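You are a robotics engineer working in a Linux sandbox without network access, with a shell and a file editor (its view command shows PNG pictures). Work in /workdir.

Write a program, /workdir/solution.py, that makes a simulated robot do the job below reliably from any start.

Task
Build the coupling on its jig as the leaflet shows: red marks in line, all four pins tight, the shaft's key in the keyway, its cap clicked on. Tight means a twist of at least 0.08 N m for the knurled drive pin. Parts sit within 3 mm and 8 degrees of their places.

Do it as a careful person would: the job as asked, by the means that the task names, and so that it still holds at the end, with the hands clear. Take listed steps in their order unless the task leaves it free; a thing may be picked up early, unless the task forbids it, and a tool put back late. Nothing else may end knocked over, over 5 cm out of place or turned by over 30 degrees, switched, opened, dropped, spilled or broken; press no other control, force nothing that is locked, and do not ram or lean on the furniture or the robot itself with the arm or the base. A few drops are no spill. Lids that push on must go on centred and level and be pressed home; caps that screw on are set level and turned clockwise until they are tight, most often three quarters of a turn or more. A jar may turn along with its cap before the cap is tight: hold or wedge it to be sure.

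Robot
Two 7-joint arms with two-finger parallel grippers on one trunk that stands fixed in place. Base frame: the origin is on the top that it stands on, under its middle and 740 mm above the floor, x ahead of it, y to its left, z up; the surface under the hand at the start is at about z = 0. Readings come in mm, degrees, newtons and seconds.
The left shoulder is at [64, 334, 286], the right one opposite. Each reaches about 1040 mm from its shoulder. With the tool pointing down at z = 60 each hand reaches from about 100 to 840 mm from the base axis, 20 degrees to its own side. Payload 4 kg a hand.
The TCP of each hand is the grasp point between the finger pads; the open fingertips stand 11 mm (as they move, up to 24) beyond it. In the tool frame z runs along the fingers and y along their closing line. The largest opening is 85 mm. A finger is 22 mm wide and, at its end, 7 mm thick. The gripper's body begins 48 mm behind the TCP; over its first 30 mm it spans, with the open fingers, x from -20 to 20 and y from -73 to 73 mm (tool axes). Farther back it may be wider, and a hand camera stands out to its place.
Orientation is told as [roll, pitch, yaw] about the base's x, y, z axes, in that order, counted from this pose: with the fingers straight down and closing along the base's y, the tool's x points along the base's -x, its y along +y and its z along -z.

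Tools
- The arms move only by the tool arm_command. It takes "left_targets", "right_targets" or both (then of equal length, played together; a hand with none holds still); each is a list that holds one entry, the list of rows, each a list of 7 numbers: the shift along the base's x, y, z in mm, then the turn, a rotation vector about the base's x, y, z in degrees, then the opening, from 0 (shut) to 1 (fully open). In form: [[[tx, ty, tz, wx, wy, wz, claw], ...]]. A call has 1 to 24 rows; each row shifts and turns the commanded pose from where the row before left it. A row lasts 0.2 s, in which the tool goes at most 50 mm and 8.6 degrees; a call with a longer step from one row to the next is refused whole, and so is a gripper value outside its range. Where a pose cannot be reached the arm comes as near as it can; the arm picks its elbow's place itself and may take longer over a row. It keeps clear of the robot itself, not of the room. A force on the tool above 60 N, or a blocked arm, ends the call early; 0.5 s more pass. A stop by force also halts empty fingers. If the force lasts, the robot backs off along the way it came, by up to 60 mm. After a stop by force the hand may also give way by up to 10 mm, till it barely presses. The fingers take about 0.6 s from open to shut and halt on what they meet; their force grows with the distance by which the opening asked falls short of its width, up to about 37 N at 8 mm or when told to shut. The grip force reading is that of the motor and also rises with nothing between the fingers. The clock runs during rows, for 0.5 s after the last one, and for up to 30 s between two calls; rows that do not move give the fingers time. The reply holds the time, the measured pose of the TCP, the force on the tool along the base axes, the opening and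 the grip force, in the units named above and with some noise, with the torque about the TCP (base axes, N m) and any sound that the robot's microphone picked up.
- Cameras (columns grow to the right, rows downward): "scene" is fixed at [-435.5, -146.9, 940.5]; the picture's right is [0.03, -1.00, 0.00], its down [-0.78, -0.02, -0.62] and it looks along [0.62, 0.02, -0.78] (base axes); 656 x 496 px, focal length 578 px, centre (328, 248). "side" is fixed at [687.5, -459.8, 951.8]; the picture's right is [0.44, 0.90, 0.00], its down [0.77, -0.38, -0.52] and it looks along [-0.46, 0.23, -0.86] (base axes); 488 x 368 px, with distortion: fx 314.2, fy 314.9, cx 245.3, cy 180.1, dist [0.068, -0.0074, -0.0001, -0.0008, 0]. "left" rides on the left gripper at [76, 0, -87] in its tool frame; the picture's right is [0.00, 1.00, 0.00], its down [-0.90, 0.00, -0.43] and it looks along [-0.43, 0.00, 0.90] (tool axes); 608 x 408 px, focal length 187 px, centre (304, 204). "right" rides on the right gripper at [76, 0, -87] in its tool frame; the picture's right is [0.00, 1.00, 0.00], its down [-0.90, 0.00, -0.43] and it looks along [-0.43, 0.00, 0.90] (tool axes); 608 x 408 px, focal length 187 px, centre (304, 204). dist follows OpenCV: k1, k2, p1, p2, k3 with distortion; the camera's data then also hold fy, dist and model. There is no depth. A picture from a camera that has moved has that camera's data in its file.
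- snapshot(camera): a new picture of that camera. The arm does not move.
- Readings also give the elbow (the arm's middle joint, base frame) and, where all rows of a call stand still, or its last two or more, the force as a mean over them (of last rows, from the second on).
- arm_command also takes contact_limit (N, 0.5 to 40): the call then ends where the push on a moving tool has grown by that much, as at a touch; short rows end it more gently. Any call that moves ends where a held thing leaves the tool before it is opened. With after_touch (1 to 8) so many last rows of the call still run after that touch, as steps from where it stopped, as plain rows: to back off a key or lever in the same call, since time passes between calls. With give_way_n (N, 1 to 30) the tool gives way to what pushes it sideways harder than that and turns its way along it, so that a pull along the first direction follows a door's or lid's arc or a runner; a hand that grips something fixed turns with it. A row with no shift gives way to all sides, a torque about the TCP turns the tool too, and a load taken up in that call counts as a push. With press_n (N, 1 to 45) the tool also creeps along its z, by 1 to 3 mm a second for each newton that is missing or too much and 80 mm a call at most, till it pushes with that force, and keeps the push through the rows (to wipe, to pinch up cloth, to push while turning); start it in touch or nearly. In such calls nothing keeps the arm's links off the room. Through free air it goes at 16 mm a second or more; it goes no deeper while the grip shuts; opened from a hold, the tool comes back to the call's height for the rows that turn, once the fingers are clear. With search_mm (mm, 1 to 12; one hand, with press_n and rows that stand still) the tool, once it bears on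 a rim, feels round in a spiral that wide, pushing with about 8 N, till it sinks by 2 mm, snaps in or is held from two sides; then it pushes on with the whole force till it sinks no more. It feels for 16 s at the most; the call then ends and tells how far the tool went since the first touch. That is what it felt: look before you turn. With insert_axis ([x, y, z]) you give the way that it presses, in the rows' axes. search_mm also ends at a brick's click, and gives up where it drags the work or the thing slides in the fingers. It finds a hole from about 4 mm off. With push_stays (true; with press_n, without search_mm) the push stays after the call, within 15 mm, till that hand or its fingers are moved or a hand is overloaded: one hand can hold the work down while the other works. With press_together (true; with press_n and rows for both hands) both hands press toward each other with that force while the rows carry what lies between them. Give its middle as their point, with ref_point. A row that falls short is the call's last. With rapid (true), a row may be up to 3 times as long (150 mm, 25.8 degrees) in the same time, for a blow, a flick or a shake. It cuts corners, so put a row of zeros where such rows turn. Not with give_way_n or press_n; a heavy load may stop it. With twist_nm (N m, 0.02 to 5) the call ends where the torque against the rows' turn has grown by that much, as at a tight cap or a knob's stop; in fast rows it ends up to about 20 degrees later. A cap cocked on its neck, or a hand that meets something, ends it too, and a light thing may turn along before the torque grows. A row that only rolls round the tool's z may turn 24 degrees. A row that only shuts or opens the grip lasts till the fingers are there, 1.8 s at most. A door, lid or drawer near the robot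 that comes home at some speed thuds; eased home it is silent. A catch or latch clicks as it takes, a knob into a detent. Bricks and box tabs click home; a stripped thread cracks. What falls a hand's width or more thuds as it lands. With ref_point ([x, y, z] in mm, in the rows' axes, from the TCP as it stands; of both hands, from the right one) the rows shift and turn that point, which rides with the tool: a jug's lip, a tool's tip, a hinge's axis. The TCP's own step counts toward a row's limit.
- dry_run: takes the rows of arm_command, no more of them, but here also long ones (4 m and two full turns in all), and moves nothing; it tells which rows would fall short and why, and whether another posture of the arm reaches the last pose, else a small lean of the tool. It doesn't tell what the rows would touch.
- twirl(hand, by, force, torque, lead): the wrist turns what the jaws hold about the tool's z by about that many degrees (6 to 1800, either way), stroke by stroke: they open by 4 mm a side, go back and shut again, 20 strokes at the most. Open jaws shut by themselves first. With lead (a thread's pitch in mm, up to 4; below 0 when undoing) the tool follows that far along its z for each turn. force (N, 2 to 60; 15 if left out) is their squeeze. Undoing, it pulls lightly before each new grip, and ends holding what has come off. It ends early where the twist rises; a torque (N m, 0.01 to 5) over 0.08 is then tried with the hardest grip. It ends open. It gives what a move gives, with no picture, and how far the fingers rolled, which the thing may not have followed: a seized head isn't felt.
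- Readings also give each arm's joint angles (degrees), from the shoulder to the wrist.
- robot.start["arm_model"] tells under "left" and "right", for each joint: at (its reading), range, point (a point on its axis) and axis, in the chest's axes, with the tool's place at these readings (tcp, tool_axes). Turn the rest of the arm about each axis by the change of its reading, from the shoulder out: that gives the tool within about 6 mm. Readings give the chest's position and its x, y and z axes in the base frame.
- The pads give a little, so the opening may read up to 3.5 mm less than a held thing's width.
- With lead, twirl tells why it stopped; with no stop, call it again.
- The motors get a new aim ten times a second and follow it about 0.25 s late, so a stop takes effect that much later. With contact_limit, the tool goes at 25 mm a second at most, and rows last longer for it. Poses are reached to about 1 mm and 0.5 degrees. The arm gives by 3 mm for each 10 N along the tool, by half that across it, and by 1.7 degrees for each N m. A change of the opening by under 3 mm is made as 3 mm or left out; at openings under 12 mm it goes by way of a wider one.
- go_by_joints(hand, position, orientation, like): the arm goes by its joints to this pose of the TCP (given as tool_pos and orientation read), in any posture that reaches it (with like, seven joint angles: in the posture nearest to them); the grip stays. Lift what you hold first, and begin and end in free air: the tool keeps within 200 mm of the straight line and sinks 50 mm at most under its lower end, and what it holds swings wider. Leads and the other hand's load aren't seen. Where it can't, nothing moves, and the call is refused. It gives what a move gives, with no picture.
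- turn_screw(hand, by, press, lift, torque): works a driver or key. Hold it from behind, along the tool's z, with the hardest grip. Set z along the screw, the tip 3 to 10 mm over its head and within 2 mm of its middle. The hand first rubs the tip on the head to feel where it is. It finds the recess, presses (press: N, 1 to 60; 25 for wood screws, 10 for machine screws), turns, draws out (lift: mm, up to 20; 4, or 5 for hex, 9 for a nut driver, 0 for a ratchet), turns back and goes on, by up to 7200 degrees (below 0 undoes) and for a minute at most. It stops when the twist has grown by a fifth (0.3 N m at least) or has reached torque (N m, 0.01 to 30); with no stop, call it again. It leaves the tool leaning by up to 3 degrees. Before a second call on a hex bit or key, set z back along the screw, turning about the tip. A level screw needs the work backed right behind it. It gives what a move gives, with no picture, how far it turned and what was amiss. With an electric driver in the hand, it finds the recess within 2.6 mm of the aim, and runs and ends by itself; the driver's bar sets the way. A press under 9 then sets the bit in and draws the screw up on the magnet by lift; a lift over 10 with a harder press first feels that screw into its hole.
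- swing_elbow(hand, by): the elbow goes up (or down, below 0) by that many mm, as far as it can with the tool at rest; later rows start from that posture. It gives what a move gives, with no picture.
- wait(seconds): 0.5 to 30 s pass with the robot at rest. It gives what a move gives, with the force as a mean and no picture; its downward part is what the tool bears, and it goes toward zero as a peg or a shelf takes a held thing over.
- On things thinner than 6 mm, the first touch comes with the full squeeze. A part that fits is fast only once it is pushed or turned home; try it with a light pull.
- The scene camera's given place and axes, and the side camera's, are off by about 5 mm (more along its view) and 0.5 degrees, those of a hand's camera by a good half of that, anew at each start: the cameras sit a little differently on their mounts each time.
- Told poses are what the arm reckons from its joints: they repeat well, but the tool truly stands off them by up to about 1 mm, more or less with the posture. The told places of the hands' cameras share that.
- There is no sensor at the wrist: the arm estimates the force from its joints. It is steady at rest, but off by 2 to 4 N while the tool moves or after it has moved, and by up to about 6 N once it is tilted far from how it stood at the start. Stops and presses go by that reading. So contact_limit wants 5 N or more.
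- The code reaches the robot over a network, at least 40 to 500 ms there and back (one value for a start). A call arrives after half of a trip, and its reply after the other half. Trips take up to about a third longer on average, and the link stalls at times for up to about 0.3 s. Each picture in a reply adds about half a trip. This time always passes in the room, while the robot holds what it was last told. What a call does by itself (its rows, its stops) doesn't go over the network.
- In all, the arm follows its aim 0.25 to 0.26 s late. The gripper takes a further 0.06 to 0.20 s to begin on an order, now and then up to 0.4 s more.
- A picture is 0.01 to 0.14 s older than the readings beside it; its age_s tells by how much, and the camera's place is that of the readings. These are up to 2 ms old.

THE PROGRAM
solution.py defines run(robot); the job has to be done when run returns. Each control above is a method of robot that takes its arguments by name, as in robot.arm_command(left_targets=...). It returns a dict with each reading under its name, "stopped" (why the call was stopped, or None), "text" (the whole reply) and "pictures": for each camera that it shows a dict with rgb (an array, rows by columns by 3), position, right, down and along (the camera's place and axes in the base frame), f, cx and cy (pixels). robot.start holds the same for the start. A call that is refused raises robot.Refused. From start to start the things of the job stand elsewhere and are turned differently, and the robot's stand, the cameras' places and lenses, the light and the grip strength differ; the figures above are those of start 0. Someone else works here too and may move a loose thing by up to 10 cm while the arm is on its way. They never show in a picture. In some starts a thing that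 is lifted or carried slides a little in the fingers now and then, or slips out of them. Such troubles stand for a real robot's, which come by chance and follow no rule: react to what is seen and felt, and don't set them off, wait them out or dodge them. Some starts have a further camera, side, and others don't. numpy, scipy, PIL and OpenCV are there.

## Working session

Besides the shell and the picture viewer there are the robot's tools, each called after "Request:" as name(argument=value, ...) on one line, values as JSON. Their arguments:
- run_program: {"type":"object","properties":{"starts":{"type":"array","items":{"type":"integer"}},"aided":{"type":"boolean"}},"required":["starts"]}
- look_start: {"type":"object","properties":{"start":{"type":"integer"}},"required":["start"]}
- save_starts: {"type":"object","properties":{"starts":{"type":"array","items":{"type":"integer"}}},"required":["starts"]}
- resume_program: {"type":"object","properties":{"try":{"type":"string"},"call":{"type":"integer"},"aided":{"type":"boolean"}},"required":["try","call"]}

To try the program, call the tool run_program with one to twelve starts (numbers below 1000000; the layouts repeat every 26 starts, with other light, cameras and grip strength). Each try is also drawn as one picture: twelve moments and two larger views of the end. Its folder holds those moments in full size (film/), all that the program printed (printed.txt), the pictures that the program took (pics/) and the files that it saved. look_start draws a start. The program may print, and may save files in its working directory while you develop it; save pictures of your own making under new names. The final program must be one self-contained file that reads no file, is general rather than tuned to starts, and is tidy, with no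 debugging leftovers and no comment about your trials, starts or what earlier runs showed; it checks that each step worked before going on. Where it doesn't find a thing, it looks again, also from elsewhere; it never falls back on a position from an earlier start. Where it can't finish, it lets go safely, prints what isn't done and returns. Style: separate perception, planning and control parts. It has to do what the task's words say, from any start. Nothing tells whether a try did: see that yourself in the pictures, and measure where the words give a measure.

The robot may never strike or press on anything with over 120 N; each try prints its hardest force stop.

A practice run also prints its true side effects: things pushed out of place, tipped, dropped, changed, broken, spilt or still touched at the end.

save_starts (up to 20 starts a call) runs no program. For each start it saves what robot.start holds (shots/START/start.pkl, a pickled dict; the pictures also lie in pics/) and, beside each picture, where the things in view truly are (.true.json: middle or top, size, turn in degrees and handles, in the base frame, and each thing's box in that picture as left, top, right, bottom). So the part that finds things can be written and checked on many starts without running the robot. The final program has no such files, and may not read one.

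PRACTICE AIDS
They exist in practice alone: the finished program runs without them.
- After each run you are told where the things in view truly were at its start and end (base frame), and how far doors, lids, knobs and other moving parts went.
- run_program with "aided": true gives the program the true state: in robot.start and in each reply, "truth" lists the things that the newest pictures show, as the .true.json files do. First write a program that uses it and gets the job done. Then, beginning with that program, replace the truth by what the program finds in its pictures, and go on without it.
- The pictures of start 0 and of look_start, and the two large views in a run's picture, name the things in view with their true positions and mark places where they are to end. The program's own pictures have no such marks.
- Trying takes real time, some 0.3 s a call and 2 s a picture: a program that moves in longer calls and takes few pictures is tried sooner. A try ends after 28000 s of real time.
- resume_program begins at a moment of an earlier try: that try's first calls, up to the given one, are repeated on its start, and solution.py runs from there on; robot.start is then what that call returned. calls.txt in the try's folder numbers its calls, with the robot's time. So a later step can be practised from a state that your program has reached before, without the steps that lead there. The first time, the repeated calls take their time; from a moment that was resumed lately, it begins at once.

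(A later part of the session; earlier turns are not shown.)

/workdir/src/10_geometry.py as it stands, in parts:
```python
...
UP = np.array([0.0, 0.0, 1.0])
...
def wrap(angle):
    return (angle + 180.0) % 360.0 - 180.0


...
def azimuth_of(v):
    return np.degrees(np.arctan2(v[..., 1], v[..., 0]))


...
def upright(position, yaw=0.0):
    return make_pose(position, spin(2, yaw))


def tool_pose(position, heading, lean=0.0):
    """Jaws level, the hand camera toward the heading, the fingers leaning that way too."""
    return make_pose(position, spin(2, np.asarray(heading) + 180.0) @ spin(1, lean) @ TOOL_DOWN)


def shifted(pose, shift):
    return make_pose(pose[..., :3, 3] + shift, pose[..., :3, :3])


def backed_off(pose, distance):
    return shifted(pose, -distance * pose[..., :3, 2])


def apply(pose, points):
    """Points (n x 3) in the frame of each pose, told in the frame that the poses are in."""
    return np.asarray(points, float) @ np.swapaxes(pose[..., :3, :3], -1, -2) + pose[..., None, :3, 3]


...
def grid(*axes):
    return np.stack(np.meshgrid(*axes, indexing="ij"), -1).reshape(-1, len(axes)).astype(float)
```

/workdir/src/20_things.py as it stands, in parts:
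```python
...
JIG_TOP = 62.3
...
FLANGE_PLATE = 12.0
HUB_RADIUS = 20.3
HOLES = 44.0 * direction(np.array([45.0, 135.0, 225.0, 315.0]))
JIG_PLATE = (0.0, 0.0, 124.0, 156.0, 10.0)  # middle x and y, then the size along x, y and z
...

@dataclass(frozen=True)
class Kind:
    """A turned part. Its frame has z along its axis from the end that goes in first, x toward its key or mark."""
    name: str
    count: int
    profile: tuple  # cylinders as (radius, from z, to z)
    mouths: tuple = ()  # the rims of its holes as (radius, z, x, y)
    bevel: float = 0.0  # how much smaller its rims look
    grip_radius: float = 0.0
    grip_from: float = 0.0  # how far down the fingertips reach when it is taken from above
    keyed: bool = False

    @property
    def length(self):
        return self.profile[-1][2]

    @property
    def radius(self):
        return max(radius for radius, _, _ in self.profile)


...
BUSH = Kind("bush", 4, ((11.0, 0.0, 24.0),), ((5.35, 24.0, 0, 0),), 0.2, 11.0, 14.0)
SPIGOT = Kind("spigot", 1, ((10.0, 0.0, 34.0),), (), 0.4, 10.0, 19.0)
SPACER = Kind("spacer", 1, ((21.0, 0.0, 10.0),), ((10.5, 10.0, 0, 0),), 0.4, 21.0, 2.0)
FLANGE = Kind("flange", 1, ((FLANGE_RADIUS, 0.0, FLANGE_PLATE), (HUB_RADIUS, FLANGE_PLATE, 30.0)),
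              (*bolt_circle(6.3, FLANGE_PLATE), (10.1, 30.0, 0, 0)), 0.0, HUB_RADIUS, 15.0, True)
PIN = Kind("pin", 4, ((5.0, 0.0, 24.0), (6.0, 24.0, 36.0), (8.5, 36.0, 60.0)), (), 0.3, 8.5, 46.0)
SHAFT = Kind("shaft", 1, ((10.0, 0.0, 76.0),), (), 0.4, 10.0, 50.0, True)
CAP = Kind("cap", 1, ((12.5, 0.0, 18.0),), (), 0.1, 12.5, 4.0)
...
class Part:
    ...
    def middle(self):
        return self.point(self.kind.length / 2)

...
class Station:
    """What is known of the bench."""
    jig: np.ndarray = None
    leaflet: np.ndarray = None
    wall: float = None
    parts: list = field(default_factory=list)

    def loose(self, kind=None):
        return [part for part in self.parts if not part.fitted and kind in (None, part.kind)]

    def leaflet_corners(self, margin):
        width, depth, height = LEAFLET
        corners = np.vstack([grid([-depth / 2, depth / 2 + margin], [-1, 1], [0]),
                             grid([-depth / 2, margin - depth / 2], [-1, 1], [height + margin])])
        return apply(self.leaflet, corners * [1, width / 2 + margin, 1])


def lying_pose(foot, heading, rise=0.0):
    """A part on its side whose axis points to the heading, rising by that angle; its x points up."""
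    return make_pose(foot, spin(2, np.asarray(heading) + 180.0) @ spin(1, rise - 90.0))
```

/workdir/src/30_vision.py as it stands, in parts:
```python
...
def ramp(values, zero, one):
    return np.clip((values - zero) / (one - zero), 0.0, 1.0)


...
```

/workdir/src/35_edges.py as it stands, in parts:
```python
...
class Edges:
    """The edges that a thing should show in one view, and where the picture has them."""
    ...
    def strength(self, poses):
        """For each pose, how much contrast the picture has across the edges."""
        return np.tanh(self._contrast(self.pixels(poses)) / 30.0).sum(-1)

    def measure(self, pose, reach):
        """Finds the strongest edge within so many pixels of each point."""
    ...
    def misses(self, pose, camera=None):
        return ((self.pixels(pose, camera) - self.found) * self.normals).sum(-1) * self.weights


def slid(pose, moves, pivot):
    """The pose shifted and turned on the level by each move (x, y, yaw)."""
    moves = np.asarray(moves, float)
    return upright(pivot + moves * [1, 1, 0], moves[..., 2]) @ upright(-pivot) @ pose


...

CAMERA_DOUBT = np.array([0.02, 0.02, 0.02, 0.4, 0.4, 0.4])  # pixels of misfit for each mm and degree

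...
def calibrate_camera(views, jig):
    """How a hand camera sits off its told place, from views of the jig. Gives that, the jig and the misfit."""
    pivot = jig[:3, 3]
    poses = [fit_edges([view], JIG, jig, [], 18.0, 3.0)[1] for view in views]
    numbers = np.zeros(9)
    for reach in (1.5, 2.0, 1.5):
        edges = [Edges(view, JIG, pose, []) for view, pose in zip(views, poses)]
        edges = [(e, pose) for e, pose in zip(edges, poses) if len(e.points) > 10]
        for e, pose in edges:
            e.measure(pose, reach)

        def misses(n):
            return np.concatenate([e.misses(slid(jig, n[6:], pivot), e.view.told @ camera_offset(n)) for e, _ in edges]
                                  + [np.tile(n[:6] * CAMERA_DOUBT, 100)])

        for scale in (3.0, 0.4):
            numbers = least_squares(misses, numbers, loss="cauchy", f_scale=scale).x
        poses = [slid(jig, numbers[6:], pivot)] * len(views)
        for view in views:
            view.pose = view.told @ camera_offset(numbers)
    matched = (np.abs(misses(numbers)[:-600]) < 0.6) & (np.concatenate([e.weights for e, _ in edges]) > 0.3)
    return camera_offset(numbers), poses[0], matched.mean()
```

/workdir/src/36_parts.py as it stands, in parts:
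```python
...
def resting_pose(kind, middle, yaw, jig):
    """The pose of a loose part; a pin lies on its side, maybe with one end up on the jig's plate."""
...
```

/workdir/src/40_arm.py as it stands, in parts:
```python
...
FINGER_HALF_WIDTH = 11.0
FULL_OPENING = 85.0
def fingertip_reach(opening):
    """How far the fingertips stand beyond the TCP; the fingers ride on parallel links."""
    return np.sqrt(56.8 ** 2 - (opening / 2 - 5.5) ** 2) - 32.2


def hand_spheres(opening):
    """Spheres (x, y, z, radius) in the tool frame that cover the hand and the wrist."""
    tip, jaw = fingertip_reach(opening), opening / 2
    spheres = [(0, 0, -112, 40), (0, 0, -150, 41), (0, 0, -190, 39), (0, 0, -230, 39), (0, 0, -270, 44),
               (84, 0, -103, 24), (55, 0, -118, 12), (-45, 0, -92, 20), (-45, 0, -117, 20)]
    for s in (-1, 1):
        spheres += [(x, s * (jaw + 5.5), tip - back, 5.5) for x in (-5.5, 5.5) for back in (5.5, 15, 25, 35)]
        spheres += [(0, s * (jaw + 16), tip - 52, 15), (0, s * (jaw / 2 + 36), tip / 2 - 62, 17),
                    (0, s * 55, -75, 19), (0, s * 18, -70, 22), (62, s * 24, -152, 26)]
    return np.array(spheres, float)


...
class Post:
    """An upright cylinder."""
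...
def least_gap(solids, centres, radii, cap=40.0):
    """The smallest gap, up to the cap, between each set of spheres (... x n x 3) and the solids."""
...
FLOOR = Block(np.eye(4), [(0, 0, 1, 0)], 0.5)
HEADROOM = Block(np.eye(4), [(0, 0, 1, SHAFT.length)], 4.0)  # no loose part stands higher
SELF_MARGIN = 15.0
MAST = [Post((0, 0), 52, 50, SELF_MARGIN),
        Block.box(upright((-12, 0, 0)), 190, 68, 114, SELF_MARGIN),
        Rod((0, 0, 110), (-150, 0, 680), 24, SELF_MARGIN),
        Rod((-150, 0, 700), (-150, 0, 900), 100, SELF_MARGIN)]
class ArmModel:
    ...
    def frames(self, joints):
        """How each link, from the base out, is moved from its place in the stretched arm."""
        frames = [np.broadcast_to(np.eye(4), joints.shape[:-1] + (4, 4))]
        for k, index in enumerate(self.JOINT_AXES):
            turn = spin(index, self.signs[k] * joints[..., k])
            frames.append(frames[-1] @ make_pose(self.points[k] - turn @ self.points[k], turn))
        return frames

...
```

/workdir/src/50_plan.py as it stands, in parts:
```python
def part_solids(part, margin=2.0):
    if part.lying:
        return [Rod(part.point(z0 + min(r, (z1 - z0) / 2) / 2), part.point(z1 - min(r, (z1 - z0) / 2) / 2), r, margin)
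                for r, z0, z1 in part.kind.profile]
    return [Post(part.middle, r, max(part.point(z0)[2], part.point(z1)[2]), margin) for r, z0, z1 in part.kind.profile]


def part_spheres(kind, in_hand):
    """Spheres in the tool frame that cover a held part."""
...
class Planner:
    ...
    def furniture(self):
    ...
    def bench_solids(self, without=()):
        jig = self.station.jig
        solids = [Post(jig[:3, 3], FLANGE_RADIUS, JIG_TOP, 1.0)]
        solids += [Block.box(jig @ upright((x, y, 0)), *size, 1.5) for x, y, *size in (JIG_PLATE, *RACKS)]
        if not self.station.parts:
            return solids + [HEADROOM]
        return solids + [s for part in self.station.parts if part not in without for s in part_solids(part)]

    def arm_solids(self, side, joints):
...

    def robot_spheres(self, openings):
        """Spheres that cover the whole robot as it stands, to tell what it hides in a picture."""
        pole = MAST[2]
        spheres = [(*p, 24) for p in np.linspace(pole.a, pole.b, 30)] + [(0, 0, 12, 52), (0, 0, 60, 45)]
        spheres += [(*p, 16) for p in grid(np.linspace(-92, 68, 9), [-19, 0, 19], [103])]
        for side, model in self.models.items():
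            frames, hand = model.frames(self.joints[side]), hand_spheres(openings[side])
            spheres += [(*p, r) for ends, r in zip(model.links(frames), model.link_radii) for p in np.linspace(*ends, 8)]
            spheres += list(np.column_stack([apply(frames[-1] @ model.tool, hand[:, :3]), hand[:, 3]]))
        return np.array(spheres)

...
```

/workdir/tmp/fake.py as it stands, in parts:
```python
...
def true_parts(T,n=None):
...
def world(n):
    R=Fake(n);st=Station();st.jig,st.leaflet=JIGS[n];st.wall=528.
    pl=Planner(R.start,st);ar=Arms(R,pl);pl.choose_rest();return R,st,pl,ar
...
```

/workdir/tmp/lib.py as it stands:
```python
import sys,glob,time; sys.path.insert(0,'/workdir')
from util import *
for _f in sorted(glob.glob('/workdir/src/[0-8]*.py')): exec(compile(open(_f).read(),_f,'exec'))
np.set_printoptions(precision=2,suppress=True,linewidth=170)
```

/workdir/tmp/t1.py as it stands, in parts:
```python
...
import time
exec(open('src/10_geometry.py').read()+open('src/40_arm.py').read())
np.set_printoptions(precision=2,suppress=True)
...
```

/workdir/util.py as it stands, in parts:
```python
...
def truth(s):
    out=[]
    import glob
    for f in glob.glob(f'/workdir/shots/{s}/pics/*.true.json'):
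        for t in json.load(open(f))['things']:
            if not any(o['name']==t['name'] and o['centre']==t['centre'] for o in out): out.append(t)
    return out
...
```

View /workdir/tmp/a.png

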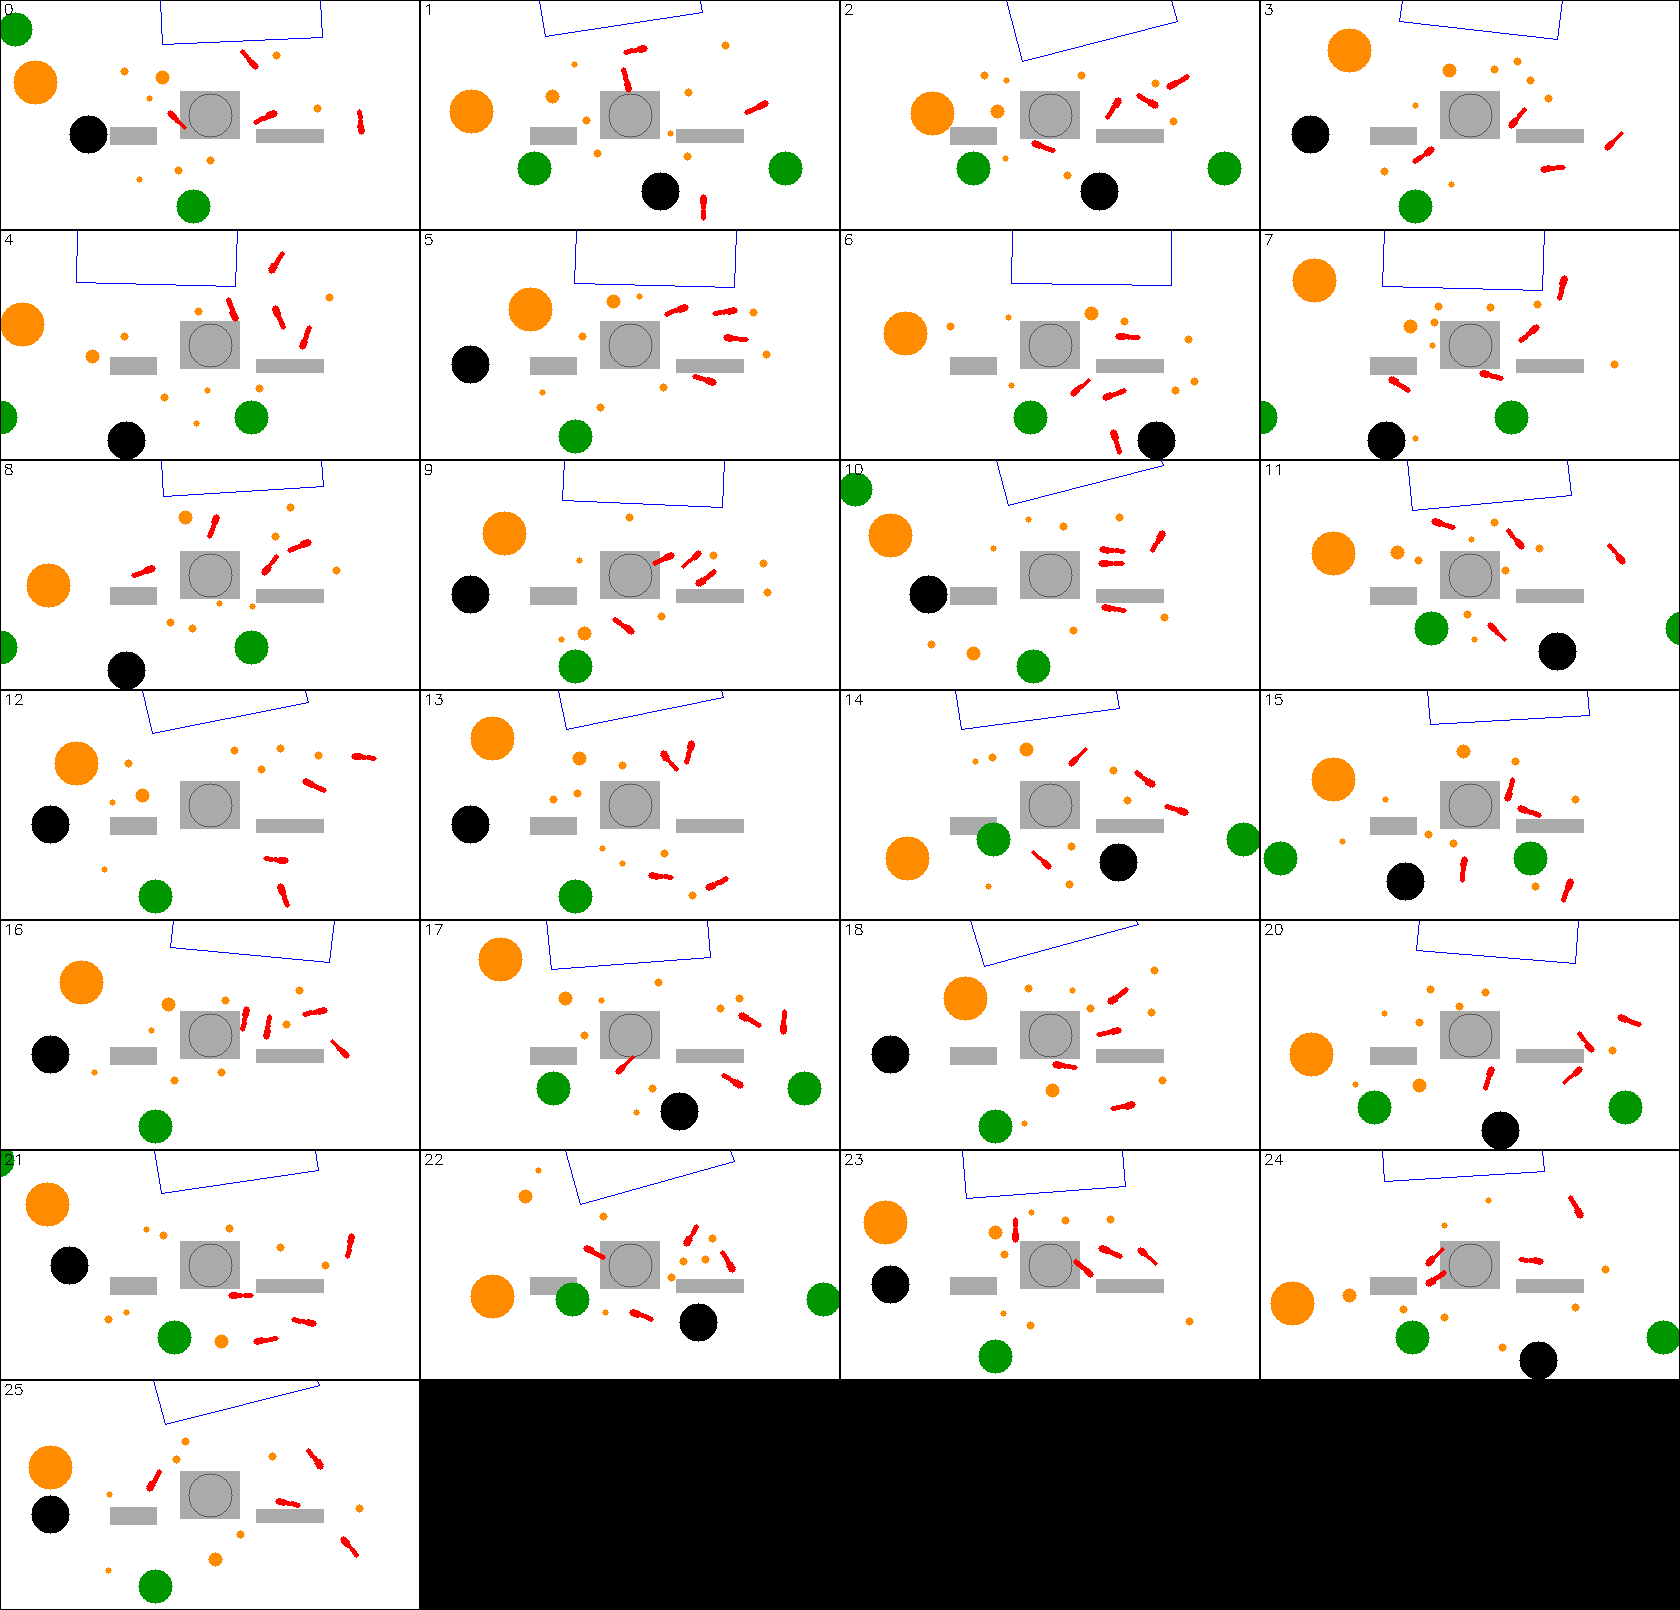

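```bash
cd /workdir && python3 - <<'EOF'
s=open('src/40_arm.py').read()
old=s[s.index("        spheres += [(x, s * (jaw + 5.5)"):s.index("        spheres += [(0, s * (jaw + 16)")]
s=s.replace(old,'''        spheres += [(x, s * (jaw + y), tip - 1, 1) for x in (-10, -3.5, 3.5, 10) for y in (1, 6)]
        spheres += [(x, s * (jaw + 3.5), tip - back, 3.8) for x in (-7.5, 0, 7.5) for back in (5, 12, 19)]
        spheres += [(x, s * (jaw + 5.5), tip - back, 5.5) for x in (-5.5, 5.5) for back in (27, 35)]
''')
s=s.replace('''MAST = [Post((0, 0), 52, 50, SELF_MARGIN),''','''MAST = [Post((0, 0), 52, 50, 8.0),''')
open('src/40_arm.py','w').write(s)

s=open('src/20_things.py').read()
s=s.replace('''HUB_RADIUS = 20.3
''','''HUB_RADIUS = 20.5
''')
s=s.replace('''    parts: list = field(default_factory=list)
''','''    parts: list = field(default_factory=list)
    surveyed: bool = False  # whether the loose parts are where they are listed
''')
s=s.replace('''    def leaflet_corners''','''    def fitted(self, kind=None):
        return [part for part in self.parts if part.fitted and kind in (None, part.kind)]

    def leaflet_corners''')
s+='''

@dataclass(frozen=True)
class Seat:
    """Where a part is to go."""
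    pose: np.ndarray
    entry: float = 0.0  # how far above that pose it meets the mouth of its hole
    short: float = 0.0  # how far above that pose the hand lets go of it
    on_bench: bool = False


# For each kind: the height of its foot over the fixed flange's top, then the seat's entry and short.
SEATS = {BUSH: (-16.0, 16.0, 4.0), SPIGOT: (-16.0, 16.0, 0.0), SPACER: (0.0, 18.0, 0.0), FLANGE: (10.0, 8.0, 0.0),
         PIN: (-12.3, 34.3, 5.0), SHAFT: (18.0, 22.0, 0.0), CAP: (78.7, 15.3, 1.2)}


def seat_on(jig, kind, place=(0.0, 0.0, 0.0)):
    height, entry, short = SEATS[kind]
    return Seat(jig @ upright(place + (JIG_TOP + height) * UP), entry, short)
'''
open('src/20_things.py','w').write(s)

s=open('src/50_plan.py').read()
s=s.replace('''        if not self.station.parts:
            return solids + [HEADROOM]
        return solids + [s for part in self.station.parts if part not in without for s in part_solids(part)]
''','''        solids += [s for part in self.station.parts if part not in without for s in part_solids(part)]
        return solids if self.station.surveyed else solids + [HEADROOM]
''')
s=s.replace('''    def robot_spheres(self, openings):''','''    def robot_spheres(self, hands):''').replace("model.frames(self.joints[side]), hand_spheres(openings[side])","model.frames(self.joints[side]), hands[side]")
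open('src/50_plan.py','w').write(s)
EOF
cat > src/55_grasp.py <<'EOF'


@dataclass
class Grip:
    """One way of holding a part, with the tool poses that hold it so."""
    poses: np.ndarray
    width: float
    cost: float
    firm: bool = True  # good enough to fit the part with


@dataclass
class Transfer:
    part: Part
    seat: Seat
    pick: Reach  # the look, two poses on the way in, the grasp open and shut, two poses on the way up
    place: Reach  # the hover, half way down, the release, two poses on the way out
    width: float
    opening: float
    cost: float


LOOK_DISTANCE = 60.0
HOVER_HEIGHT = 42.0
LIFT_HEIGHT = 70.0
RELEASE_PLAY = 9.0


def pad_poses(point, depth, width, headings, lean):
    """Tool poses with level jaws that reach so deep below a point, the pads bearing there as broadly as they can."""
    sine, cosine = abs(np.sin(np.radians(lean))), np.cos(np.radians(lean))
    aside = max(0.0, FINGER_HALF_WIDTH - depth / max(2 * sine, 1e-6))
    back = (depth - (FINGER_HALF_WIDTH - aside) * sine) / cosine
    poses = tool_pose((0, 0, 0), np.asarray(headings, float), lean)
    poses[:, :3, 3] = point - apply(poses, [(-np.sign(lean) * aside, 0.0, fingertip_reach(width) - back)])[:, 0]
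    return poses


def standing_grips(part):
    kind = part.kind
    depth = min((kind.length - kind.grip_from) / 2, 12.0)
    point = part.middle + (kind.grip_from + depth - kind.length / 2) * UP
    headings = azimuth_of(part.pose[:3, 0]) + np.arange(0.0, 360.0, 7.5)
    return [Grip(pad_poses(point, depth, 2 * kind.grip_radius, headings, lean), 2 * kind.grip_radius, abs(lean) / 8)
            for lean in (0, 12, -12, 25, -24, 38, 50, 62)]


def lying_grips(part):
    """Across the part near its top end; then, only to bring it into the open, elsewhere along it or by its ends."""
    kind, axis = part.kind, part.pose[:3, 2]
    level = lying_pose(part.point(0.0), azimuth_of(axis), np.degrees(np.arcsin(axis[2]))) @ np.linalg.inv(lying_pose((0, 0, 0), 0.0))
    depth, top = min(kind.radius - 2.0, 8.0), max(kind.length - 11.0, kind.length / 2)
    stances = [(0.0, 180, 45), (0.2, 180, 35), (0.5, 180, 55), (0.6, 180, 22), (0.8, 0, -18), (1.0, 0, 0), (1.6, 180, 0),
               (2.0, 0, 22), (2.0, 180, -18), (2.5, 0, 45), (3.0, 0, 60)]
    places = [(0.0, top, depth), (1.0, top + 5.0, depth - 2.0), (2.0, top + 11.0, depth - 2.0)]
    if kind.length > 40.0:
        places += [(2.5, 18.0, 3.0), (3.0, 8.0, 3.0), (3.5, 0.0, 3.0)]
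    grips = []
    for place_cost, along, reach in places:
        width = 2 * max(r for r, z0, _ in kind.profile if z0 <= along + FINGER_HALF_WIDTH - 4.0)
        grips += [Grip(level @ pad_poses((along, 0, 0), reach, width, [heading], lean), width, place_cost + cost, place_cost < 1.5)
                  for cost, heading, lean in stances]
    for aside, lean in grid([0, -4, 4, -7, 7], [0, 15, -15, 30, 45]):
        poses = pad_poses((kind.length / 2, aside, 0), 3.0 + abs(lean) / 15, kind.length, [90, -90], lean)
        if abs(aside) < 5.0 or lean == 0:
            grips += [Grip(level @ pose[None], kind.length, 2.0 + abs(aside) / 5 + abs(lean) / 20, False) for pose in poses]
    return sorted(grips, key=lambda grip: grip.cost)


def seated_poses(seat, kind):
    """All poses that count as that seat: any turn about the vertical, unless a key or mark fixes it."""
    turns = np.zeros(1) if kind.keyed and not seat.on_bench else np.arange(0.0, 360.0, 15.0)
    pose = shifted(seat.pose, seat.short * UP)
    return slid(pose, grid([0], [0], turns), upright(Part(kind, pose).middle))


class TransferPlanner:
    """Chooses the arm, the grip and the postures that take a part to a seat."""

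    PLAYS = ((20.0, 0.0), (12.0, 0.5), (7.0, 1.5), (4.5, 3.0))  # how much wider than the part the jaws open, and its cost

    def __init__(self, planner):
        self.planner, self.station = planner, planner.station

    def picks(self, side, part, grip, opening):
        poses = np.stack([*(backed_off(grip.poses, d) for d in (LOOK_DISTANCE, 30.0, 12.0, 0.0)), grip.poses,
                          shifted(grip.poses, 25.0 * UP), shifted(grip.poses, LIFT_HEIGHT * UP)], 1)
        spheres = [hand_spheres(opening)] * 4 + [hand_spheres(grip.width)] * 3
        turns = np.abs(wrap(azimuth_of(-grip.poses[:, :3, 0]) + 180.0 - azimuth_of(part.pose[:3, 0])))
        costs = 2.0 * ramp(turns, 25.0, 60.0) if part.kind is SHAFT else 0.0
        return self.planner.reach(side, poses, spheres, self.planner.bench_solids([part]) + [FLOOR], costs, limit=60)

    def places(self, side, part, seat, tools, hold, width):
        hover = seat.entry - seat.short + (LIFT_HEIGHT if seat.on_bench else HOVER_HEIGHT)
        poses = np.stack([shifted(tools, hover * UP), shifted(tools, hover / 2 * UP), tools,
                          backed_off(tools, 20.0), backed_off(tools, 50.0)], 1)
        loaded = np.vstack([hand_spheres(width), part_spheres(part.kind, hold)])
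        spheres = [loaded, hand_spheres(width)] + [hand_spheres(width + RELEASE_PLAY)] * 3
        return self.planner.reach(side, poses, spheres, self.planner.bench_solids([part]) + [FLOOR], limit=60)

    def options(self, part, seat):
        """The transfers in one grip, as a stream in the order of the grips' costs."""
        targets = seated_poses(seat, part.kind)
        trials = [(grip.cost + cost, grip, play) for grip in (lying_grips if part.lying else standing_grips)(part)
                  for play, cost in self.PLAYS if grip.firm or seat.on_bench]
        for cost, grip, play in sorted(trials, key=lambda trial: trial[0]):
            holds = np.linalg.inv(grip.poses) @ part.pose
            tilt = np.degrees(np.arccos(np.clip(-(targets[0] @ np.linalg.inv(holds[0]))[2, 2], -1, 1)))
            if seat.on_bench or tilt < (85.0 if part.lying else 13.0):
                opening = min(grip.width + play, FULL_OPENING)
                yield cost, [Transfer(part, seat, pick, place, grip.width, opening, cost + pick.cost + place.cost)
                             for side in SIDES for pick, place in self._paired(side, part, seat, grip, opening, holds, targets)]

    def _paired(self, side, part, seat, grip, opening, holds, targets):
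        picks = self.picks(side, part, grip, opening)
        if not picks:
            return []
        if len(targets) > 1:
            hold = holds[picks[0].index]
            places = self.places(side, part, seat, targets @ np.linalg.inv(hold), hold, grip.width)
            return [(picks[0], place) for place in places[:1]]
        tools = targets[0] @ np.linalg.inv(holds[[pick.index for pick in picks]])
        return [(picks[place.index], place) for place in self.places(side, part, seat, tools, holds[0], grip.width)]

    def direct(self, part, seat):
        """The best transfer in one grip, or None."""
        best = None
        for cost, transfers in self.options(part, seat):
            best = min(filter(None, [best, *transfers]), key=lambda transfer: transfer.cost, default=None)
            if best and best.cost < cost + 1.8:
                break
        return best

    def free_spots(self, part):
        """Clear places on the bench, those that suit both arms first."""
        planner, jig = self.planner, self.station.jig
        spots = apply(jig, grid(np.arange(-200, 201, 20), np.arange(-400, 401, 20), [0]))
        solids = planner.bench_solids([part]) + planner.furniture() + MAST
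        room = least_gap(solids, spots[:, None] + 5 * UP, np.zeros(1), 200.0) - max(part.kind.radius, 25.0)
        spans = np.array([np.linalg.norm(spots - model.base, axis=1) for model in planner.models.values()])
        costs = (((spans - 470) / 200) ** 4).sum(0) + 3 * np.maximum(0, 1 - room / 60) ** 2
        chosen = []
        for k in np.argsort(costs):
            if room[k] > 15 and spans[:, k].min() > 150 and all(np.linalg.norm(spots[k] - s) > 70 for s in chosen):
                chosen.append(spots[k])
        return chosen[:10]

    def staged(self, part, seat):
        """A transfer to a spot on the bench from which the part can go to its seat, or None."""
        pose = part.pose
        for spot in self.free_spots(part):
            first = self.direct(part, Seat(resting_pose(part.kind, spot, 0.0, self.station.jig), on_bench=True))
            if first is None:
                continue
            part.pose = first.place.poses[2] @ np.linalg.inv(first.pick.poses[4]) @ pose
            second = self.direct(part, seat)
            part.pose = pose
            if second:
                return first
        return None

    def choose(self, kind, seat):
        """How the next part of a kind gets to the seat, or at least nearer to it; None if there is no way."""
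        parts = self.station.loose(kind)
        transfers = list(filter(None, (self.direct(part, seat) for part in parts)))
        if transfers:
            return min(transfers, key=lambda transfer: transfer.cost)
        return next(filter(None, (self.staged(part, seat) for part in parts)), None)
EOF
python3 - <<'EOF'
s=open('/workdir/src/35_edges.py').read()
a=s.index('def slid');b=s.index('CAMERA_DOUBT =')
s=s[:a]+'''def slid(pose, moves, frame):
    """The pose shifted and turned by each move (x, y, yaw) in the xy plane of a frame."""
    moves = np.asarray(moves, float)
    return frame @ upright(moves * [1, 1, 0], moves[..., 2]) @ np.linalg.inv(frame) @ pose


def fit_edges(views, kind, pose, solids, spread=4.0, turn=0.0, frame=None, stiffness=0.01):
    """Slides a thing, on the level unless a frame is given, until its edges lie on those in the pictures.

    Gives the share of them that do, and the pose."""
    def edges_at(pose):
        return [e for e in (Edges(view, kind, pose, solids) for view in views) if len(e.points) > 10]

    frame = upright(Part(kind, pose).middle) if frame is None else frame
    edges = edges_at(pose)
    if not edges:
        return 0.0, pose
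    shifts = np.linspace(-spread, spread, 2 * int(spread) + 1)
    poses = slid(pose, grid(shifts, shifts, np.linspace(-turn, turn, 2 * int(turn / 2.5) + 1)), frame)
    pose = poses[np.argmax(sum(e.strength(poses) for e in edges))]
    stiffness = np.array([stiffness, stiffness, stiffness if turn else 100.0])
    for reach in (2.0, 1.5, 1.25):
        edges = edges_at(pose) or edges
        for e in edges:
            e.measure(pose, reach)
        move = least_squares(lambda m: np.concatenate([e.misses(slid(pose, m, frame)) for e in edges] + [stiffness * m]),
                             np.zeros(3), loss="cauchy", f_scale=0.4).x
        pose = slid(pose, move, frame)
    return np.concatenate([(np.abs(e.misses(pose)) < 0.5) & (e.weights > 0.3) for e in edges]).mean(), pose


'''+s[b:]
s=s.replace("    pivot = jig[:3, 3]\n","    pivot = upright(jig[:3, 3])\n")
open('/workdir/src/35_edges.py','w').write(s)
EOF
cat > tmp/t8.py <<'EOF'
exec(open('/workdir/tmp/fake.py').read())
def lean(T): return round(np.degrees(np.arctan2(T[2,0],-T[2,2])))
for n in (map(int,sys.argv[1:]) if sys.argv[1:] else STARTS):
    R,st,pl,ar=world(n);st.parts=true_parts(truth(n),n);st.surveyed=True;tp=TransferPlanner(pl);t=time.time();out=[];O=np.zeros(3)
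    for p in st.loose(PIN): p.pose=resting_pose(PIN,p.middle,azimuth_of(p.pose[:3,2]),st.jig)
    for kind,pos in [(BUSH,h) for h in HOLES]+[(SPIGOT,O),(SPACER,O),(FLANGE,O)]+[(PIN,h) for h in HOLES]+[(SHAFT,O),(CAP,O)]:
        seat=seat_on(st.jig,kind,pos);x=tp.choose(kind,seat);part=x.part if x else st.loose(kind)[0]
        if not x: out.append('%s:FAIL%s%s h%d'%(kind.name[:3],part.middle[:2].round(),apply(np.linalg.inv(st.jig),[part.middle])[0,:2].round(),wrap(azimuth_of(part.pose[:3,2])-azimuth_of(st.jig[:3,0]))))
        elif x.seat.on_bench: out.append('%s:STAGE-%s%d,w%d+%d(%.1f)'%(kind.name[:3],x.pick.side[0],lean(x.pick.poses[0]),x.width,x.opening-x.width,x.cost))
        elif x.cost>4.5: out.append('%s:%s%d/%d+%d(%.1f)'%(kind.name[:3],x.pick.side[0],lean(x.pick.poses[0]),lean(x.place.poses[0]),x.opening-x.width,x.cost))
        part.pose,part.fitted=shifted(seat.pose,5*UP*(kind is PIN)),True
    print(n,'%.0fs'%(time.time()-t),*out,flush=True)
EOF
export OMP_NUM_THREADS=1 OPENBLAS_NUM_THREADS=1; (timeout 560 python3 tmp/t8.py 0 1 2 3 4 5 6 7 8 9 10 11 12 > tmp/o1.txt 2>&1 & timeout 560 python3 tmp/t8.py 13 14 15 16 17 18 20 21 22 23 24 25 > tmp/o2.txt 2>&1; wait); cat tmp/o1.txt tmp/o2.txt
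```

```text
0 38s pin:r-27/72+12(5.4)
1 33s bus:l12/12+20(4.6) spi:STAGE-r38,w20+20(7.2) pin:STAGE-l0,w12+20(5.8) pin:STAGE-l-15,w60+20(4.5)
2 40s spi:STAGE-r-24,w20+20(4.3) pin:STAGE-r0,w60+20(5.0)
3 23s pin:r-18/72+20(5.4) pin:STAGE-l0,w17+20(4.1) pin:STAGE-r0,w60+20(3.4)
4 25s bus:STAGE-r50,w22+20(8.6) pin:STAGE-l0,w12+20(5.0) pin:STAGE-r0,w60+20(4.3)
5 29s pin:r-18/72+7(5.4)
6 33s spi:STAGE-r-24,w20+20(4.4) pin:STAGE-r0,w60+20(3.2) pin:STAGE-r0,w17+20(3.7)
7 69s spi:STAGE-l-24,w20+20(6.2) pin:STAGE-r45,w12+20(5.0) pin:STAGE-r0,w60+20(3.3) pin:FAIL[ 169. -277.][81. 57.] h-104
8 29s spi:l-12/-12+20(4.7) pin:STAGE-l15,w60+20(4.1)
9 29s spa:STAGE-l-24,w42+20(5.8) pin:STAGE-r22,w12+20(5.2) sha:STAGE-l50,w20+20(10.2)
10 26s pin:STAGE-r0,w60+20(6.3) pin:STAGE-r0,w60+20(3.5)
11 22s pin:STAGE-r0,w60+20(3.2) sha:STAGE-r-24,w20+20(4.2)
12 23s
13 33s pin:STAGE-r15,w60+20(4.8)
14 34s pin:l22/-68+20(5.1) pin:STAGE-r0,w17+20(3.6) pin:STAGE-l0,w60+20(3.5) sha:r-12/-12+20(5.4)
15 33s bus:STAGE-r62,w22+20(10.7) pin:STAGE-l0,w17+12(7.1) pin:STAGE-r45,w17+20(6.1) pin:STAGE-l0,w60+20(3.5) pin:STAGE-l0,w60+20(3.5)
16 23s pin:STAGE-r35,w17+20(5.0)
17 45s pin:STAGE-l0,w60+20(3.6) pin:STAGE-r-7,w17+20(3.8) pin:STAGE-l0,w60+20(3.6) cap:STAGE-r-24,w25+20(5.6)
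18 31s spi:STAGE-r50,w20+20(8.8) pin:STAGE-l0,w60+20(6.8)
20 28s pin:STAGE-l0,w60+20(3.7) pin:STAGE-l35,w12+20(4.4) pin:STAGE-r22,w12+20(4.6) sha:STAGE-l50,w20+20(10.4)
21 31s spa:STAGE-l-24,w42+20(6.2) pin:STAGE-r22,w17+20(4.8) pin:STAGE-l-18,w12+20(5.7)
22 27s spi:STAGE-l-24,w20+20(4.8) spa:l12/12+20(4.7) pin:STAGE-l0,w60+12(4.4) pin:STAGE-r0,w60+20(3.2) sha:STAGE-l38,w20+20(8.2)
23 23s pin:STAGE-l0,w60+20(4.3)
24 25s bus:STAGE-l50,w22+20(8.3) spa:l12/12+20(5.0) pin:STAGE-r13,w17+20(4.1) pin:STAGE-r0,w60+20(3.5)
25 26s pin:STAGE-r0,w60+20(5.1)
```

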